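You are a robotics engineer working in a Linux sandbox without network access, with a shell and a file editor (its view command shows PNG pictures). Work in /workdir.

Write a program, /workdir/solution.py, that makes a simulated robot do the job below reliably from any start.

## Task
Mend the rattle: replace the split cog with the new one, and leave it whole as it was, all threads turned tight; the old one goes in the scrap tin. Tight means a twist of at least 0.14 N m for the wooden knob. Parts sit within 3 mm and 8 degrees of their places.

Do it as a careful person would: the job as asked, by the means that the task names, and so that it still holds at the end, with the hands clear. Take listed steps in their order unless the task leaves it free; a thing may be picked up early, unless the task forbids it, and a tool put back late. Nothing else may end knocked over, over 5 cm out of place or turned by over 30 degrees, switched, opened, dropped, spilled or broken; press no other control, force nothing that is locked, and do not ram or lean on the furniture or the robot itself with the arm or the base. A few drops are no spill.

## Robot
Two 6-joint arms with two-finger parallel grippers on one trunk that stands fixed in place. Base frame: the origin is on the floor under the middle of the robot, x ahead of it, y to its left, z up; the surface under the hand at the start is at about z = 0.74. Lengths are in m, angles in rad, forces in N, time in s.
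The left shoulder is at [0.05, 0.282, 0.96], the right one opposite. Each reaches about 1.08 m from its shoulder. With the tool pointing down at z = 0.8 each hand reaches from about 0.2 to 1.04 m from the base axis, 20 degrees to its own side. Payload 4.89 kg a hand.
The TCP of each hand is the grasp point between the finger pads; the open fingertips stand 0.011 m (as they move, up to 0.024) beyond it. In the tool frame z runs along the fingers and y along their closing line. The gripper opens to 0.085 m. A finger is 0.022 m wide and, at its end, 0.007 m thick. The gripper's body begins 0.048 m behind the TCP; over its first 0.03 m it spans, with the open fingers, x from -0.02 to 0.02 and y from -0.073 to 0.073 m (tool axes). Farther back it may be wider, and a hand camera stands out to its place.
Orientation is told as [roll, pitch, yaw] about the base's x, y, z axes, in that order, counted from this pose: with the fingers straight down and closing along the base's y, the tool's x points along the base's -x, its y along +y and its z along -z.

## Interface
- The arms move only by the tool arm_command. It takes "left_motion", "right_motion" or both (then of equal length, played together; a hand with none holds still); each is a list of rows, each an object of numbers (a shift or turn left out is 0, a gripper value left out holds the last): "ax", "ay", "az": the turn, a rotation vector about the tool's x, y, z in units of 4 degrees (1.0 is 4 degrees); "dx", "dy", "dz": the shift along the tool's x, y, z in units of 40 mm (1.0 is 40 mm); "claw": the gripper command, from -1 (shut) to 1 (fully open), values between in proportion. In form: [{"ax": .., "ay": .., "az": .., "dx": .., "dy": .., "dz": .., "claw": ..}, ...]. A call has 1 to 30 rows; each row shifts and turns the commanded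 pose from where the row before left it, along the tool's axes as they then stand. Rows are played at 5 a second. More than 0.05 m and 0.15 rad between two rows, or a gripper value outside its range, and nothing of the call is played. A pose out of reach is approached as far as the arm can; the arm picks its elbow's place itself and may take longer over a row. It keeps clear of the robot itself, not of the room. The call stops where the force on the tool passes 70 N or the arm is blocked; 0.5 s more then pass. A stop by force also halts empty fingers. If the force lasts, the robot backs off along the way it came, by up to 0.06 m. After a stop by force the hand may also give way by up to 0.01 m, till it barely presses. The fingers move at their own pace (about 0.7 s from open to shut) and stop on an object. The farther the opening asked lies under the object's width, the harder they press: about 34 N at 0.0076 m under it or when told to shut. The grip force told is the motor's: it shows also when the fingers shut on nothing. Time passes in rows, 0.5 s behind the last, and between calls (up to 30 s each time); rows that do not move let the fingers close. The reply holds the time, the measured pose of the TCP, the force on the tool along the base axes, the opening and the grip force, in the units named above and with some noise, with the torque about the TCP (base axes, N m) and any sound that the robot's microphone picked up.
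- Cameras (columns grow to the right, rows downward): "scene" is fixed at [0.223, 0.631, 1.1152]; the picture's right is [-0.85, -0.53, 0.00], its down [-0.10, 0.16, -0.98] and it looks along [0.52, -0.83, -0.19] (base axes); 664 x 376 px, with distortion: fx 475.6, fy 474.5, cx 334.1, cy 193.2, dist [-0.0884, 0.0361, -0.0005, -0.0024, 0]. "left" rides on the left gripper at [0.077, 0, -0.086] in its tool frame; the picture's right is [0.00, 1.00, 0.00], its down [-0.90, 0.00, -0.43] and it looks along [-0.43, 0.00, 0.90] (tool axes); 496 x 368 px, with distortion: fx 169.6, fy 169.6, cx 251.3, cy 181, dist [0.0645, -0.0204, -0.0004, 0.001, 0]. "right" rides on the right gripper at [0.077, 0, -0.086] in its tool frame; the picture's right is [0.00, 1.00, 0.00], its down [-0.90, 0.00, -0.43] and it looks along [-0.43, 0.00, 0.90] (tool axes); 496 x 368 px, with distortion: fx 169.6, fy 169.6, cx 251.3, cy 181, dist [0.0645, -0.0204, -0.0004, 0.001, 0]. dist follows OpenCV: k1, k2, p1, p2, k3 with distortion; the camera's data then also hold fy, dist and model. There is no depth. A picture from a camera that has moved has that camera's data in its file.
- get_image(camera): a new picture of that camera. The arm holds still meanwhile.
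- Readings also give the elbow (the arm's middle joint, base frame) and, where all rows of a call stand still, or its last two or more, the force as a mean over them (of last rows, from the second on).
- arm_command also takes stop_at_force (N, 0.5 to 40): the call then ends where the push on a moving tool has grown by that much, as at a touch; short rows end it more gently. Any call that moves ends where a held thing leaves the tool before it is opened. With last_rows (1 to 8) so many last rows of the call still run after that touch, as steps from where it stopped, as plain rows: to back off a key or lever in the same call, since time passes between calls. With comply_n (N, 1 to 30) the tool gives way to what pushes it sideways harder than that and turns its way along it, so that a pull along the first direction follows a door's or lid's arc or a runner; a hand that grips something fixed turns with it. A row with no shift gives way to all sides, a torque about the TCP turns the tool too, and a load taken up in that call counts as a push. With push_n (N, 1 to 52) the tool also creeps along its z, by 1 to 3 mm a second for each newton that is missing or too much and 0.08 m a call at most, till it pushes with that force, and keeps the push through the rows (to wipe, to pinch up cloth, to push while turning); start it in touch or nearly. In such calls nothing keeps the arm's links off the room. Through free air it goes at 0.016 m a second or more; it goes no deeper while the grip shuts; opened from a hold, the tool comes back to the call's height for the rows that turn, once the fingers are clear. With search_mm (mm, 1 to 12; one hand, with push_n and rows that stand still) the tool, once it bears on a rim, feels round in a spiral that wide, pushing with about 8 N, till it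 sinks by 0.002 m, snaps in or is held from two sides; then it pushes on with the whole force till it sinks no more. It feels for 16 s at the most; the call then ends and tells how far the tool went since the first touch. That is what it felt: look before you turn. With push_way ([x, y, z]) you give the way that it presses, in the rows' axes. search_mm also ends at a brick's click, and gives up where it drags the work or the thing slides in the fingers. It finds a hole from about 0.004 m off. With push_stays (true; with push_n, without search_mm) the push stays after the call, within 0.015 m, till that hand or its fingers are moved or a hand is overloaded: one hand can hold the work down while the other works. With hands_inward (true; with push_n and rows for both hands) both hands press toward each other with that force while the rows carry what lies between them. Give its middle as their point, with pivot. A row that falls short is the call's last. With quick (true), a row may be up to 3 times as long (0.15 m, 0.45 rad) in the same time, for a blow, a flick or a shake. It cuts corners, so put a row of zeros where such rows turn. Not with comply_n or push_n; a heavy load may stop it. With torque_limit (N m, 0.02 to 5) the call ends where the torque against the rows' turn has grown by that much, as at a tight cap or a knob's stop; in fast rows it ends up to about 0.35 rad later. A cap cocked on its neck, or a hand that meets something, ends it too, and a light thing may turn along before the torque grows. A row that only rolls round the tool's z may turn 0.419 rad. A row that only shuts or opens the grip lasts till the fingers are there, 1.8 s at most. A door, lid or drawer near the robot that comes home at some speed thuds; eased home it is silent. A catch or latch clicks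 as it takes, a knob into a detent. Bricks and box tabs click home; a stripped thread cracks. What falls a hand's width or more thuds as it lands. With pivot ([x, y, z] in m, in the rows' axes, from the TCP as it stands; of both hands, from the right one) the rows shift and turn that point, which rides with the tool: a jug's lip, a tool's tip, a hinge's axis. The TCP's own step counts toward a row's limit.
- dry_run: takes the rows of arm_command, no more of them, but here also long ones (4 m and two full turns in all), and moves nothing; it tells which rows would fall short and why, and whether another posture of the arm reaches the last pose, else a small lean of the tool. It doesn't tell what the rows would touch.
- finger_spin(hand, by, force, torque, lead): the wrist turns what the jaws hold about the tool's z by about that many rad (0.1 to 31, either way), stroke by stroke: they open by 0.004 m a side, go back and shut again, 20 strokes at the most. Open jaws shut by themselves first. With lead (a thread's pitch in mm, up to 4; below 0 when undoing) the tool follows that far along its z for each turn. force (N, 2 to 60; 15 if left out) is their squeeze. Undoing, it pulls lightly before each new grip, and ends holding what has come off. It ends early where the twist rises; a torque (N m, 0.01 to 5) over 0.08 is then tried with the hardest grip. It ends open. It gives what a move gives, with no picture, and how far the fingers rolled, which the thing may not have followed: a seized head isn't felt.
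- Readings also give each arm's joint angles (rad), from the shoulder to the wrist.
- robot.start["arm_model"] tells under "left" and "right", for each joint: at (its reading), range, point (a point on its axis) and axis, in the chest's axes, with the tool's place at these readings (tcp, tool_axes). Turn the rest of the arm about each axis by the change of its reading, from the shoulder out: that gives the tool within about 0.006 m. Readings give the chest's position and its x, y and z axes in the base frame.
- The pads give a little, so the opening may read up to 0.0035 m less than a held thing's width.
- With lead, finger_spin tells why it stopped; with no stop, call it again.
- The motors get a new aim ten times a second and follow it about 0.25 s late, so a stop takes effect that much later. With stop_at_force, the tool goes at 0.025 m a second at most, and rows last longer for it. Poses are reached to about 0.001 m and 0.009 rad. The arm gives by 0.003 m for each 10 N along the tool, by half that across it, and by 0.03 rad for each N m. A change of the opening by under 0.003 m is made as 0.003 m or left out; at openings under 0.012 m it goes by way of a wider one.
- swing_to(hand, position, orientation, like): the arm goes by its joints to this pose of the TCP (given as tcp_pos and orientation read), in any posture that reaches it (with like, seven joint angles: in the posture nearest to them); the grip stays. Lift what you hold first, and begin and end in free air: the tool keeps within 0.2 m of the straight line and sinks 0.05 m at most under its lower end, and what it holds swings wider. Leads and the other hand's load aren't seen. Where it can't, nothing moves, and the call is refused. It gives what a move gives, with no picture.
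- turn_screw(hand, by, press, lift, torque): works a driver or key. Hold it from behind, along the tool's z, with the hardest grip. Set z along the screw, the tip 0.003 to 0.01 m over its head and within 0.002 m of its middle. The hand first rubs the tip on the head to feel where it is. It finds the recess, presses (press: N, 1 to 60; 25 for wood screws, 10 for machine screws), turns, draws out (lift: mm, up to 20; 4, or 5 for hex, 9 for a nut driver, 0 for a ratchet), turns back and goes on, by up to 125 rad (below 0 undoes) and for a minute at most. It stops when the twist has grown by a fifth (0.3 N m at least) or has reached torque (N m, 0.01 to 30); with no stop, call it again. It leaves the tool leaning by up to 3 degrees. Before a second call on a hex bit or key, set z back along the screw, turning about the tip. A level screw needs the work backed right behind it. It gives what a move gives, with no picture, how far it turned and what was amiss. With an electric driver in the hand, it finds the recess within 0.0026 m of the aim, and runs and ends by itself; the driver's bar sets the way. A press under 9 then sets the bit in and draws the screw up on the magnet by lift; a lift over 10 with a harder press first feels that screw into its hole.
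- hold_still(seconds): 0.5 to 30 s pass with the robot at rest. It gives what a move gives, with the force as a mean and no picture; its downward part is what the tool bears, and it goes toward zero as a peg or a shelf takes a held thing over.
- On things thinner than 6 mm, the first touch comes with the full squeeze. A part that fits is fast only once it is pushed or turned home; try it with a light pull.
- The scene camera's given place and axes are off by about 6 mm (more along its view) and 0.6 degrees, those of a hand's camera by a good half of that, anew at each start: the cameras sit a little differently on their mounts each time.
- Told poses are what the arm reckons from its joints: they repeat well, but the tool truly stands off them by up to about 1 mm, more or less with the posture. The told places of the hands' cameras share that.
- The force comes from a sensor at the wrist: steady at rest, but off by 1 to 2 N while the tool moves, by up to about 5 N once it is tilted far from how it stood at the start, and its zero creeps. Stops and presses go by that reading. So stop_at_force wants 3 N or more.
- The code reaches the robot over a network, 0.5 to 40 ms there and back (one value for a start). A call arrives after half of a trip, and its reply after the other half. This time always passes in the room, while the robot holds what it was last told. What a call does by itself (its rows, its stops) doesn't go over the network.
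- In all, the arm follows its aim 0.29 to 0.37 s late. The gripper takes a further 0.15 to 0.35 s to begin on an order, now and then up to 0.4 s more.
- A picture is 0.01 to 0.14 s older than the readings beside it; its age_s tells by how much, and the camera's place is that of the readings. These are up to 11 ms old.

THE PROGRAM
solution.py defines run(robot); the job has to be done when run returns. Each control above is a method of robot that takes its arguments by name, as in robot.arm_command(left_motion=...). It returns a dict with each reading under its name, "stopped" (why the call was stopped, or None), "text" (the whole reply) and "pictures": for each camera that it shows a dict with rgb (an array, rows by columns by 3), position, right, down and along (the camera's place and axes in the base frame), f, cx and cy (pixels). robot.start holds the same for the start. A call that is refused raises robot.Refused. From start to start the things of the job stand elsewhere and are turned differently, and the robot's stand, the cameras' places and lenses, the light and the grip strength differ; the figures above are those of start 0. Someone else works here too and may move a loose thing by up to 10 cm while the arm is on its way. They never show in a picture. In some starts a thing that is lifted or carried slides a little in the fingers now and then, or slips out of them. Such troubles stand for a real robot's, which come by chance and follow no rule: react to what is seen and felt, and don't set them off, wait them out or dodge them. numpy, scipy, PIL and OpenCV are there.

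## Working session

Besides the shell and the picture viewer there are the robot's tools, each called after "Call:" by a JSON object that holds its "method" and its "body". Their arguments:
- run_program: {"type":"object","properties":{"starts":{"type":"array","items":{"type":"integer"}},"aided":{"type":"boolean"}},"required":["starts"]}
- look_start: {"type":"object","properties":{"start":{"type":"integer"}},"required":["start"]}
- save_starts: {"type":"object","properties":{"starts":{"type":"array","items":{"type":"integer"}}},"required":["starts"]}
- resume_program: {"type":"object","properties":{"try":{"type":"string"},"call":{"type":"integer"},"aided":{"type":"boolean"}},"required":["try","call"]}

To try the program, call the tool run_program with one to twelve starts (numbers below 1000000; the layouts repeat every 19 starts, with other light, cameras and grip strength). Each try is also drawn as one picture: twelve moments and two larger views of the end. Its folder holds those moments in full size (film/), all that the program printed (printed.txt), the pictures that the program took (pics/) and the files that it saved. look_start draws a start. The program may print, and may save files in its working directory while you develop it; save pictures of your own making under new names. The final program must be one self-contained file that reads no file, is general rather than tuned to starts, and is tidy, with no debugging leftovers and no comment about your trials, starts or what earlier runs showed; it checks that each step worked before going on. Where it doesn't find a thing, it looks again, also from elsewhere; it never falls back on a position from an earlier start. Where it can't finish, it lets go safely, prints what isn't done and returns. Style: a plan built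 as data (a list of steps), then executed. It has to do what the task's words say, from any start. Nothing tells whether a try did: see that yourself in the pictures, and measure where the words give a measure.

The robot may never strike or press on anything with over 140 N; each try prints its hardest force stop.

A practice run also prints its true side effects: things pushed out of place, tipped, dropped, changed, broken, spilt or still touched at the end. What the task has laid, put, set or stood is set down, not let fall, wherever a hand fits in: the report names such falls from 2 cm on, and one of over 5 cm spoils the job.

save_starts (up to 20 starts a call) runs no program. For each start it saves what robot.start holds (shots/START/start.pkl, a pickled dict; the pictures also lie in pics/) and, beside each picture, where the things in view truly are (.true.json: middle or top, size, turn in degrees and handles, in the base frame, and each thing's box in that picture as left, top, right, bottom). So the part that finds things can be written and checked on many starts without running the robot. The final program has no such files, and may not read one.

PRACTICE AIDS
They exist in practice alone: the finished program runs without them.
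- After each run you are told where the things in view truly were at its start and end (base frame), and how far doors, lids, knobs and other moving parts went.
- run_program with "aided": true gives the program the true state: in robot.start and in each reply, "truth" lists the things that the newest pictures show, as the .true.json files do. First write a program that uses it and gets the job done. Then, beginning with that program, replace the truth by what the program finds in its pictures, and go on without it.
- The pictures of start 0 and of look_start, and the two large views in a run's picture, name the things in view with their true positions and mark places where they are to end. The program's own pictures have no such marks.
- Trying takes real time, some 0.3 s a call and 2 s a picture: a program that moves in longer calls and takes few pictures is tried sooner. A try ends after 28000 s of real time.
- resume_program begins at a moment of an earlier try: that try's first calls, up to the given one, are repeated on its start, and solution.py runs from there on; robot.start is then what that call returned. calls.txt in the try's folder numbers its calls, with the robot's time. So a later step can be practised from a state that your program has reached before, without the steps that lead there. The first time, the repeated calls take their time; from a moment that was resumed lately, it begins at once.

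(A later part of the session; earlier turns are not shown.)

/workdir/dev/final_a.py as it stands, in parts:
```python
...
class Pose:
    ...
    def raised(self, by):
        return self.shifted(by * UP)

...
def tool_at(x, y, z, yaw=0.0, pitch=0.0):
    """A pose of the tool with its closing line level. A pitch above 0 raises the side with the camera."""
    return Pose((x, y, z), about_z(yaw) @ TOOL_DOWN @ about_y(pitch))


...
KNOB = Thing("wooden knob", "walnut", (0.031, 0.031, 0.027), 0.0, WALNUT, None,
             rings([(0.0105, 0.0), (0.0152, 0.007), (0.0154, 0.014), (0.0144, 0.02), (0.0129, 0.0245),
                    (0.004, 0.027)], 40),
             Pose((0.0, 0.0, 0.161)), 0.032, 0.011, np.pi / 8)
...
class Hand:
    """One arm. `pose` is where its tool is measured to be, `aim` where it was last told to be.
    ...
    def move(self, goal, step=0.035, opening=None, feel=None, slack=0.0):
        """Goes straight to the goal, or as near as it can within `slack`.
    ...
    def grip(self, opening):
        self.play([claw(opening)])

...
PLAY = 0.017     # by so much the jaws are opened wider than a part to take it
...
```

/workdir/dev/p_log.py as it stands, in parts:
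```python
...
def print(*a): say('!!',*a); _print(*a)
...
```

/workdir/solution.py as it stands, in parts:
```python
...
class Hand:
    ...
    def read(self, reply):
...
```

Call:
{"method": "run_program", "body": {"starts": [210,211,212,213,214,215,216,217,218,219]}}

```text
start 210: the program ran to its end; ended at 659 s after 171 calls; force stops 0; side effects: none; picture: runs/034_start210/film.png
truly, at the start (base frame, m): rattle frame middle [0.65, 0.089, 0.864], turned -90.0 degrees; rattle tongue middle [0.65, 0.068, 0.863], turned -90.0 degrees; cog middle [0.512, 0.034, 0.753], turned 63.0 degrees; top cheek middle [0.65, 0.089, 0.884], turned -90.0 degrees; brass collar middle [0.65, 0.145, 0.893], turned -90.0 degrees; wooden knob middle [0.65, 0.145, 0.914], turned -90.0 degrees; split cog middle [0.65, 0.145, 0.864], turned -90.0 degrees; scrap tin top [0.63, -0.24, 0.744], turned -90.0 degrees; rattle handle middle [0.65, 0.145, 0.831], turned -90.0 degrees; scrap tin middle [0.63, -0.24, 0.754], turned -90.0 degrees
truly, at the end (base frame, m): rattle frame middle [0.65, 0.089, 0.864], turned -89.0 degrees; rattle tongue middle [0.65, 0.068, 0.863], turned -89.0 degrees; cog middle [0.649, 0.145, 0.864], turned 90.0 degrees; top cheek middle [0.65, 0.089, 0.884], turned -89.0 degrees; brass collar middle [0.649, 0.144, 0.893], turned -90.0 degrees; wooden knob middle [0.65, 0.145, 0.914], turned -107.0 degrees; split cog middle [0.63, -0.239, 0.757], turned -180.0 degrees; scrap tin top [0.63, -0.24, 0.744], turned -90.0 degrees; rattle handle middle [0.65, 0.145, 0.831], turned -89.0 degrees
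The rattle is mended.

start 211: the program ran to its end; ended at 687 s after 175 calls; force stops 0; side effects: none; picture: runs/034_start211/film.png
truly, at the start (base frame, m): rattle frame middle [0.55, 0.089, 0.864], turned -90.0 degrees; rattle tongue middle [0.55, 0.068, 0.863], turned -90.0 degrees; cog middle [0.409, -0.033, 0.753], turned -3.0 degrees; top cheek middle [0.55, 0.089, 0.884], turned -90.0 degrees; brass collar middle [0.55, 0.145, 0.893], turned -90.0 degrees; wooden knob middle [0.55, 0.145, 0.914], turned -90.0 degrees; split cog middle [0.55, 0.145, 0.864], turned -90.0 degrees; scrap tin top [0.53, -0.24, 0.744], turned -90.0 degrees; rattle handle middle [0.55, 0.145, 0.831], turned -90.0 degrees; leaflet middle [0.82, 0.132, 0.873], turned -86.0 degrees; scrap tin middle [0.53, -0.24, 0.754], turned -90.0 degrees
truly, at the end (base frame, m): rattle frame middle [0.551, 0.089, 0.864], turned -90.0 degrees; rattle tongue middle [0.551, 0.068, 0.863], turned -90.0 degrees; cog middle [0.55, 0.145, 0.864], turned 90.0 degrees; top cheek middle [0.551, 0.089, 0.884], turned -90.0 degrees; brass collar middle [0.55, 0.145, 0.893], turned -89.0 degrees; wooden knob middle [0.55, 0.145, 0.914], turned -87.0 degrees; split cog middle [0.529, -0.238, 0.757], turned 180.0 degrees; scrap tin top [0.53, -0.24, 0.744], turned -90.0 degrees; rattle handle middle [0.55, 0.145, 0.831], turned -88.0 degrees; leaflet middle [0.82, 0.132, 0.873], turned -86.0 degrees
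The rattle is mended.

start 212: the program ran to its end; ended at 658 s after 171 calls; force stops 0; side effects: none; picture: runs/034_start212/film.png
truly, at the start (base frame, m): rattle frame middle [0.6, 0.039, 0.864], turned -90.0 degrees; rattle tongue middle [0.6, 0.018, 0.863], turned -90.0 degrees; cog middle [0.524, -0.143, 0.753], turned -71.0 degrees; top cheek middle [0.6, 0.039, 0.884], turned -90.0 degrees; brass collar middle [0.6, 0.095, 0.893], turned -90.0 degrees; wooden knob middle [0.6, 0.095, 0.914], turned -90.0 degrees; split cog middle [0.6, 0.095, 0.864], turned -90.0 degrees; scrap tin top [0.58, -0.29, 0.744], turned -90.0 degrees; rattle handle middle [0.6, 0.095, 0.831], turned -90.0 degrees; scrap tin middle [0.58, -0.29, 0.754], turned -90.0 degrees
truly, at the end (base frame, m): rattle frame middle [0.6, 0.039, 0.864], turned -89.0 degrees; rattle tongue middle [0.6, 0.018, 0.863], turned -89.0 degrees; cog middle [0.599, 0.094, 0.864], turned 180.0 degrees; top cheek middle [0.6, 0.039, 0.884], turned -89.0 degrees; brass collar middle [0.6, 0.094, 0.893], turned -90.0 degrees; wooden knob middle [0.6, 0.095, 0.914], turned -110.0 degrees; split cog middle [0.582, -0.288, 0.757], turned 0.0 degrees; scrap tin top [0.58, -0.29, 0.744], turned -90.0 degrees; rattle handle middle [0.6, 0.095, 0.831], turned -89.0 degrees
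The rattle is mended.

start 213: the program ran to its end; ended at 753 s after 225 calls; force stops 0; side effects: none; picture: runs/034_start213/film.png
truly, at the start (base frame, m): rattle frame middle [0.6, 0.089, 0.864], turned -90.0 degrees; rattle tongue middle [0.6, 0.068, 0.863], turned -90.0 degrees; cog middle [0.506, 0.028, 0.753], turned -16.0 degrees; top cheek middle [0.6, 0.089, 0.884], turned -90.0 degrees; brass collar middle [0.6, 0.145, 0.893], turned -90.0 degrees; wooden knob middle [0.6, 0.145, 0.914], turned -90.0 degrees; split cog middle [0.6, 0.145, 0.864], turned -90.0 degrees; scrap tin top [0.607, -0.112, 0.744], turned -19.0 degrees; rattle handle middle [0.6, 0.145, 0.831], turned -90.0 degrees; scrap tin middle [0.607, -0.112, 0.754], turned -19.0 degrees; leaflet middle [0.948, 0.103, 0.873], turned -101.0 degrees
truly, at the end (base frame, m): rattle frame middle [0.601, 0.089, 0.864], turned -90.0 degrees; rattle tongue middle [0.601, 0.068, 0.863], turned -90.0 degrees; cog middle [0.6, 0.145, 0.864], turned -90.0 degrees; top cheek middle [0.601, 0.089, 0.884], turned -89.0 degrees; brass collar middle [0.6, 0.145, 0.893], turned -83.0 degrees; wooden knob middle [0.6, 0.145, 0.914], turned -106.0 degrees; split cog middle [0.607, -0.111, 0.757], turned -135.0 degrees; scrap tin top [0.607, -0.112, 0.744], turned -19.0 degrees; rattle handle middle [0.6, 0.145, 0.831], turned -88.0 degrees
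Lost the new cog (it slipped out of the fingers); looking for it.
The rattle is mended.

start 214: the program ran to its end; ended at 681 s after 171 calls; force stops 0; side effects: none; picture: runs/034_start214/film.png
truly, at the start (base frame, m): rattle frame middle [0.6, 0.089, 0.864], turned -90.0 degrees; rattle tongue middle [0.6, 0.068, 0.863], turned -90.0 degrees; cog middle [0.646, -0.09, 0.753], turned -118.0 degrees; top cheek middle [0.6, 0.089, 0.884], turned -90.0 degrees; brass collar middle [0.6, 0.145, 0.893], turned -90.0 degrees; wooden knob middle [0.6, 0.145, 0.914], turned -90.0 degrees; split cog middle [0.6, 0.145, 0.864], turned -90.0 degrees; scrap tin top [0.464, -0.155, 0.744], turned 70.0 degrees; rattle handle middle [0.6, 0.145, 0.831], turned -90.0 degrees; scrap tin middle [0.464, -0.155, 0.754], turned 70.0 degrees; leaflet middle [0.836, -0.025, 0.873], turned -87.0 degrees
truly, at the end (base frame, m): rattle frame middle [0.6, 0.089, 0.864], turned -90.0 degrees; rattle tongue middle [0.6, 0.068, 0.863], turned -90.0 degrees; cog middle [0.6, 0.144, 0.864], turned -89.0 degrees; top cheek middle [0.6, 0.089, 0.884], turned -90.0 degrees; brass collar middle [0.6, 0.144, 0.893], turned -100.0 degrees; wooden knob middle [0.6, 0.145, 0.914], turned -107.0 degrees; split cog middle [0.464, -0.154, 0.757], turned 180.0 degrees; scrap tin top [0.464, -0.155, 0.744], turned 70.0 degrees; rattle handle middle [0.6, 0.145, 0.831], turned -88.0 degrees
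The rattle is mended.

start 215: the program ran to its end; ended at 677 s after 171 calls; force stops 0; side effects: none; picture: runs/034_start215/film.png
truly, at the start (base frame, m): rattle frame middle [0.6, 0.089, 0.864], turned -90.0 degrees; rattle tongue middle [0.6, 0.068, 0.863], turned -90.0 degrees; cog middle [0.674, -0.056, 0.753], turned 76.0 degrees; top cheek middle [0.6, 0.089, 0.884], turned -90.0 degrees; brass collar middle [0.6, 0.145, 0.893], turned -90.0 degrees; wooden knob middle [0.6, 0.145, 0.914], turned -90.0 degrees; split cog middle [0.6, 0.145, 0.864], turned -90.0 degrees; scrap tin top [0.53, -0.148, 0.744], turned 24.0 degrees; rattle handle middle [0.6, 0.145, 0.831], turned -90.0 degrees; scrap tin middle [0.53, -0.148, 0.754], turned 24.0 degrees; leaflet middle [0.875, 0.209, 0.873], turned -80.0 degrees
truly, at the end (base frame, m): rattle frame middle [0.6, 0.089, 0.864], turned -90.0 degrees; rattle tongue middle [0.6, 0.068, 0.863], turned -90.0 degrees; cog middle [0.6, 0.145, 0.864], turned -90.0 degrees; top cheek middle [0.6, 0.089, 0.884], turned -91.0 degrees; brass collar middle [0.6, 0.144, 0.893], turned -90.0 degrees; wooden knob middle [0.6, 0.145, 0.914], turned -109.0 degrees; split cog middle [0.53, -0.148, 0.757], turned -45.0 degrees; scrap tin top [0.53, -0.148, 0.744], turned 24.0 degrees; rattle handle middle [0.6, 0.145, 0.831], turned -88.0 degrees
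The rattle is mended.

start 216: the program ran to its end; ended at 667 s after 170 calls; force stops 0; side effects: none; picture: runs/034_start216/film.png
truly, at the start (base frame, m): rattle frame middle [0.6, 0.139, 0.864], turned -90.0 degrees; rattle tongue middle [0.6, 0.118, 0.863], turned -90.0 degrees; cog middle [0.711, -0.043, 0.753], turned -127.0 degrees; top cheek middle [0.6, 0.139, 0.884], turned -90.0 degrees; brass collar middle [0.6, 0.195, 0.893], turned -90.0 degrees; wooden knob middle [0.6, 0.195, 0.914], turned -90.0 degrees; split cog middle [0.6, 0.195, 0.864], turned -90.0 degrees; scrap tin top [0.58, -0.19, 0.744], turned -90.0 degrees; rattle handle middle [0.6, 0.195, 0.831], turned -90.0 degrees; scrap tin middle [0.58, -0.19, 0.754], turned -90.0 degrees; leaflet middle [0.893, 0.182, 0.873], turned -85.0 degrees
truly, at the end (base frame, m): rattle frame middle [0.601, 0.139, 0.864], turned -90.0 degrees; rattle tongue middle [0.601, 0.118, 0.863], turned -90.0 degrees; cog middle [0.601, 0.195, 0.864], turned -90.0 degrees; top cheek middle [0.601, 0.139, 0.884], turned -90.0 degrees; brass collar middle [0.6, 0.195, 0.893], turned -88.0 degrees; wooden knob middle [0.6, 0.195, 0.914], turned -107.0 degrees; split cog middle [0.581, -0.191, 0.757], turned -180.0 degrees; scrap tin top [0.58, -0.19, 0.744], turned -90.0 degrees; rattle handle middle [0.6, 0.195, 0.831], turned -89.0 degrees
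The rattle is mended.

start 217: the program ran to its end; ended at 722 s after 208 calls; force stops 0; side effects: none; picture: runs/034_start217/film.png
truly, at the start (base frame, m): rattle frame middle [0.6, 0.139, 0.864], turned -90.0 degrees; rattle tongue middle [0.6, 0.118, 0.863], turned -90.0 degrees; cog middle [0.632, -0.042, 0.753], turned 174.0 degrees; top cheek middle [0.6, 0.139, 0.884], turned -90.0 degrees; brass collar middle [0.6, 0.195, 0.893], turned -90.0 degrees; wooden knob middle [0.6, 0.195, 0.914], turned -90.0 degrees; split cog middle [0.6, 0.195, 0.864], turned -90.0 degrees; scrap tin top [0.502, -0.151, 0.744], turned -169.0 degrees; rattle handle middle [0.6, 0.195, 0.831], turned -90.0 degrees; scrap tin middle [0.502, -0.151, 0.754], turned -169.0 degrees
truly, at the end (base frame, m): rattle frame middle [0.601, 0.138, 0.864], turned -89.0 degrees; rattle tongue middle [0.601, 0.117, 0.863], turned -89.0 degrees; cog middle [0.6, 0.195, 0.864], turned -90.0 degrees; top cheek middle [0.601, 0.139, 0.884], turned -89.0 degrees; brass collar middle [0.6, 0.195, 0.893], turned -89.0 degrees; wooden knob middle [0.6, 0.195, 0.914], turned -100.0 degrees; split cog middle [0.503, -0.151, 0.757], turned 113.0 degrees; scrap tin top [0.502, -0.151, 0.744], turned -169.0 degrees; rattle handle middle [0.6, 0.195, 0.831], turned -88.0 degrees; leaflet middle [0.828, 0.219, 0.873], turned -84.0 degrees
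The rattle is mended.

start 218: the program ran to its end; ended at 676 s after 173 calls; force stops 0; side effects: none; picture: runs/034_start218/film.png
truly, at the start (base frame, m): rattle frame middle [0.75, 0.139, 0.864], turned -90.0 degrees; rattle tongue middle [0.75, 0.118, 0.863], turned -90.0 degrees; cog middle [0.871, 0.173, 0.753], turned -36.0 degrees; top cheek middle [0.75, 0.139, 0.884], turned -90.0 degrees; brass collar middle [0.75, 0.195, 0.893], turned -90.0 degrees; wooden knob middle [0.75, 0.195, 0.914], turned -90.0 degrees; split cog middle [0.75, 0.195, 0.864], turned -90.0 degrees; scrap tin top [0.73, -0.19, 0.744], turned -90.0 degrees; rattle handle middle [0.75, 0.195, 0.831], turned -90.0 degrees; scrap tin middle [0.73, -0.19, 0.754], turned -90.0 degrees
truly, at the end (base frame, m): rattle frame middle [0.75, 0.139, 0.864], turned -90.0 degrees; rattle tongue middle [0.75, 0.118, 0.863], turned -90.0 degrees; cog middle [0.75, 0.195, 0.864], turned -179.0 degrees; top cheek middle [0.75, 0.139, 0.884], turned -90.0 degrees; brass collar middle [0.75, 0.195, 0.893], turned -91.0 degrees; wooden knob middle [0.75, 0.195, 0.914], turned -104.0 degrees; split cog middle [0.731, -0.189, 0.757], turned 0.0 degrees; scrap tin top [0.73, -0.19, 0.744], turned -90.0 degrees; rattle handle middle [0.75, 0.195, 0.831], turned -88.0 degrees
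The rattle is mended.

start 219: the program ran to its end; ended at 882 s after 300 calls; force stops 0; side effects: none; picture: runs/034_start219/film.png
truly, at the start (base frame, m): rattle frame middle [0.65, 0.139, 0.864], turned -90.0 degrees; rattle tongue middle [0.65, 0.118, 0.863], turned -90.0 degrees; cog middle [0.571, -0.032, 0.753], turned 176.0 degrees; top cheek middle [0.65, 0.139, 0.884], turned -90.0 degrees; brass collar middle [0.65, 0.195, 0.893], turned -90.0 degrees; wooden knob middle [0.65, 0.195, 0.914], turned -90.0 degrees; split cog middle [0.65, 0.195, 0.864], turned -90.0 degrees; scrap tin top [0.63, -0.19, 0.744], turned -90.0 degrees; scrap tin middle [0.63, -0.19, 0.754], turned -90.0 degrees; rattle handle middle [0.65, 0.195, 0.831], turned -90.0 degrees; leaflet middle [0.858, 0.036, 0.873], turned -108.0 degrees
truly, at the end (base frame, m): rattle frame middle [0.651, 0.139, 0.864], turned -90.0 degrees; rattle tongue middle [0.651, 0.118, 0.863], turned -90.0 degrees; cog middle [0.651, 0.195, 0.864], turned -180.0 degrees; top cheek middle [0.651, 0.139, 0.884], turned -90.0 degrees; brass collar middle [0.651, 0.195, 0.893], turned -90.0 degrees; wooden knob middle [0.65, 0.195, 0.914], turned -86.0 degrees; split cog middle [0.63, -0.189, 0.757], turned 180.0 degrees; scrap tin top [0.63, -0.19, 0.744], turned -90.0 degrees; rattle handle middle [0.65, 0.195, 0.831], turned -89.0 degrees
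Lost the new cog (it slipped out of the fingers); looking for it.
Lost the top cheek (it slipped out of the fingers); looking for it.
The rattle is mended.
```

View /workdir/runs/034_start219/film.png

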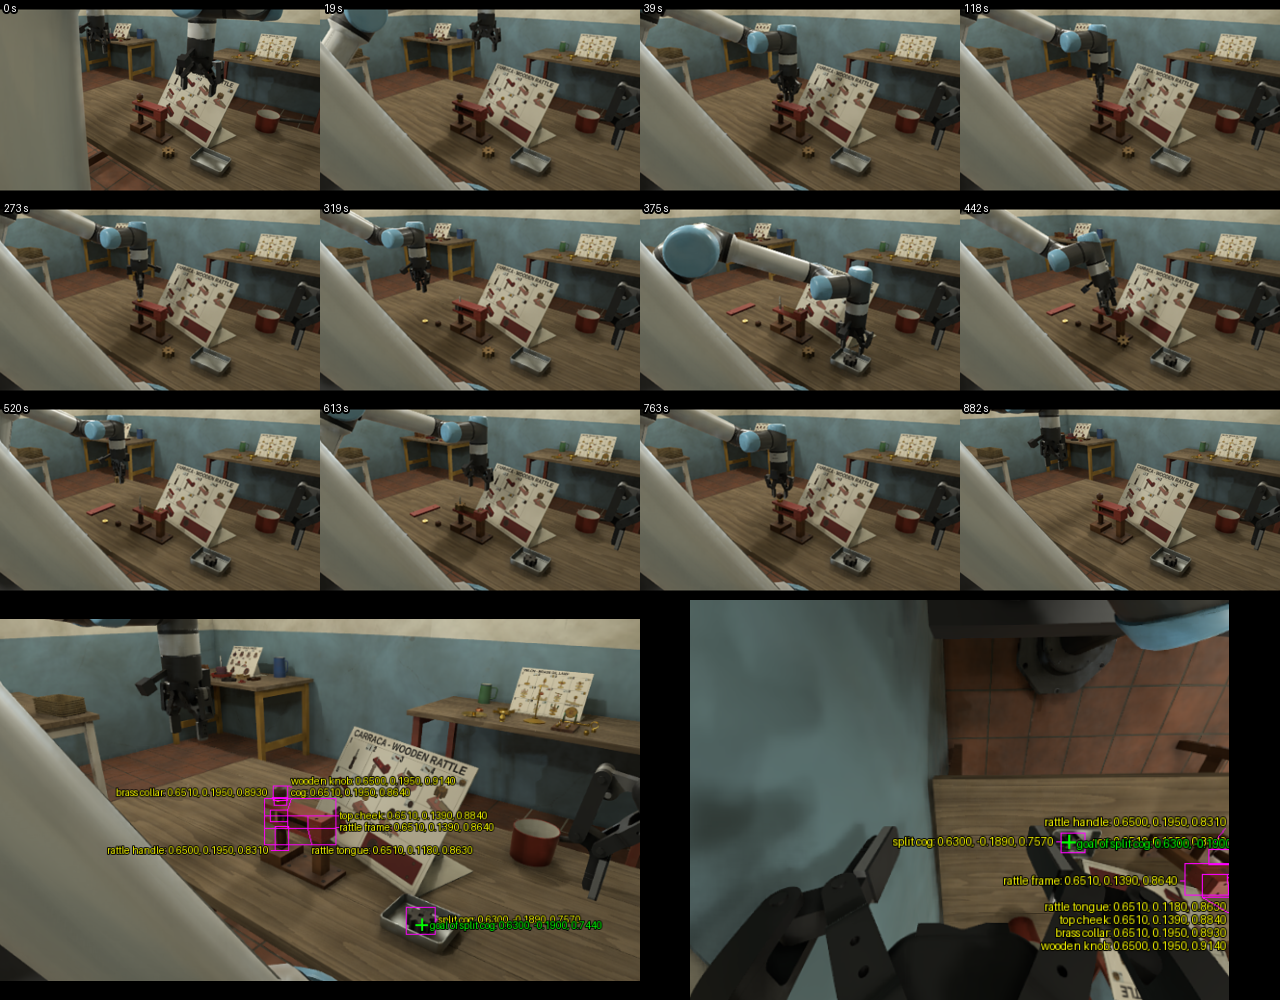

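```bash
cd /workdir && cat > dev/p_twist.py <<'EOF'


def run(robot):
    hand = Hand(robot, "left")
    truth = {t["name"]: t for t in robot.get_image(camera="scene")["truth"]}
    x, y, z = truth["wooden knob"]["centre"]
    grasp = tool_at(x, y, z + KNOB.depth - 0.002)
    hand.move(grasp.raised(0.08), opening=KNOB.width + PLAY)
    hand.move(grasp)
    hand.grip(0.0)
    zero = robot.hold_still(seconds=1.0)["left_moment"][2]
    twists = []
    for _ in range(14):
        reply = robot.arm_command(left_motion=[{"az": -0.05}, {}, {}])
        twists.append(round(reply["left_moment"][2] - zero, 2))
    print("twist against undoing, 0.2 degree steps:", twists)
EOF
cat dev/final_a.py dev/p_twist.py > solution.py
```

```text
(no output)
```

Call:
{"method": "resume_program", "body": {"try": "034_start219", "call": 300, "aided": true}}

```text
start 219: the program ran to its end; ended at 908 s after 19 calls; force stops 0; side effects: rattle knob is still touched; picture: runs/035_start219/film.png
truly, at the start (base frame, m): rattle frame middle [0.65, 0.139, 0.864], turned -90.0 degrees; rattle tongue middle [0.65, 0.118, 0.863], turned -90.0 degrees; cog middle [0.571, -0.032, 0.753], turned 176.0 degrees; top cheek middle [0.65, 0.139, 0.884], turned -90.0 degrees; brass collar middle [0.65, 0.195, 0.893], turned -90.0 degrees; wooden knob middle [0.65, 0.195, 0.914], turned -90.0 degrees; split cog middle [0.65, 0.195, 0.864], turned -90.0 degrees; scrap tin top [0.63, -0.19, 0.744], turned -90.0 degrees; scrap tin middle [0.63, -0.19, 0.754], turned -90.0 degrees; rattle handle middle [0.65, 0.195, 0.831], turned -90.0 degrees; leaflet middle [0.858, 0.036, 0.873], turned -108.0 degrees
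truly, at the end (base frame, m): rattle frame middle [0.651, 0.139, 0.864], turned -90.0 degrees; rattle tongue middle [0.651, 0.118, 0.863], turned -90.0 degrees; cog middle [0.65, 0.195, 0.864], turned -180.0 degrees; top cheek middle [0.65, 0.139, 0.884], turned -90.0 degrees; brass collar middle [0.65, 0.195, 0.893], turned -89.0 degrees; wooden knob middle [0.65, 0.195, 0.914], turned -84.0 degrees; split cog middle [0.63, -0.189, 0.757], turned 180.0 degrees; scrap tin top [0.63, -0.19, 0.744], turned -90.0 degrees; rattle handle middle [0.65, 0.195, 0.832], turned -88.0 degrees; leaflet middle [0.858, 0.036, 0.873], turned -108.0 degrees; scrap tin middle [0.63, -0.19, 0.754], turned -90.0 degrees
twist against undoing, 0.2 degree steps: [-0.01, -0.01, -0.03, -0.01, -0.05, -0.04, -0.04, -0.15, -0.24, -0.23, -0.26, -0.26, -0.26, -0.25]
```

Call:
{"method": "resume_program", "body": {"try": "034_start212", "call": 171, "aided": true}}

```text
start 212: the program ran to its end; ended at 682 s after 19 calls; force stops 0; side effects: rattle knob is still touched; picture: runs/036_start212/film.png
truly, at the start (base frame, m): rattle frame middle [0.6, 0.039, 0.864], turned -90.0 degrees; rattle tongue middle [0.6, 0.018, 0.863], turned -90.0 degrees; cog middle [0.524, -0.143, 0.753], turned -71.0 degrees; top cheek middle [0.6, 0.039, 0.884], turned -90.0 degrees; brass collar middle [0.6, 0.095, 0.893], turned -90.0 degrees; wooden knob middle [0.6, 0.095, 0.914], turned -90.0 degrees; split cog middle [0.6, 0.095, 0.864], turned -90.0 degrees; scrap tin top [0.58, -0.29, 0.744], turned -90.0 degrees; rattle handle middle [0.6, 0.095, 0.831], turned -90.0 degrees; scrap tin middle [0.58, -0.29, 0.754], turned -90.0 degrees
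truly, at the end (base frame, m): rattle frame middle [0.6, 0.039, 0.864], turned -90.0 degrees; rattle tongue middle [0.6, 0.018, 0.863], turned -90.0 degrees; cog middle [0.6, 0.095, 0.864], turned 180.0 degrees; top cheek middle [0.6, 0.039, 0.884], turned -89.0 degrees; brass collar middle [0.6, 0.095, 0.893], turned -90.0 degrees; wooden knob middle [0.6, 0.095, 0.914], turned -107.0 degrees; split cog middle [0.582, -0.288, 0.757], turned 0.0 degrees; scrap tin top [0.58, -0.29, 0.744], turned -90.0 degrees; rattle handle middle [0.6, 0.095, 0.831], turned -88.0 degrees; leaflet middle [0.926, 0.167, 0.873], turned -70.0 degrees; scrap tin middle [0.58, -0.29, 0.754], turned -90.0 degrees
twist against undoing, 0.2 degree steps: [-0.01, 0.0, 0.0, -0.02, -0.01, -0.11, -0.1, -0.22, -0.21, -0.24, -0.24, -0.23, -0.23, -0.25]
```

```bash
cd /workdir && cp dev/final_a.py solution.py && md5sum solution.py runs/034_start219/solution.py runs/029_start200/solution.py
```

```text
071cf65ee6535bd8e777fa4e3736bb38  solution.py
071cf65ee6535bd8e777fa4e3736bb38  runs/034_start219/solution.py
071cf65ee6535bd8e777fa4e3736bb38  runs/029_start200/solution.py
```

```bash
cd /workdir && md5sum solution.py runs/029_start20*/solution.py runs/034_start21*/solution.py | cut -c1-32 | sort | uniq -c && python -c "import ast;ast.parse(open('solution.py').read());print('parses')" && grep -c "truth\|pickle\|development" solution.py; grep -h "^Lost\|^Could\|^The rattle" runs/029_start2*/printed.txt runs/034_start2*/printed.txt | sort | uniq -c; grep -l "^Lost" runs/029_start2*/printed.txt runs/034_start2*/printed.txt
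```

```text
     21 071cf65ee6535bd8e777fa4e3736bb38
parses
0
      2 Lost the new cog (it slipped out of the fingers); looking for it.
      6 Lost the top cheek (it slipped out of the fingers); looking for it.
     20 The rattle is mended.
runs/029_start200/printed.txt
runs/029_start202/printed.txt
runs/034_start213/printed.txt
runs/034_start219/printed.txt
```

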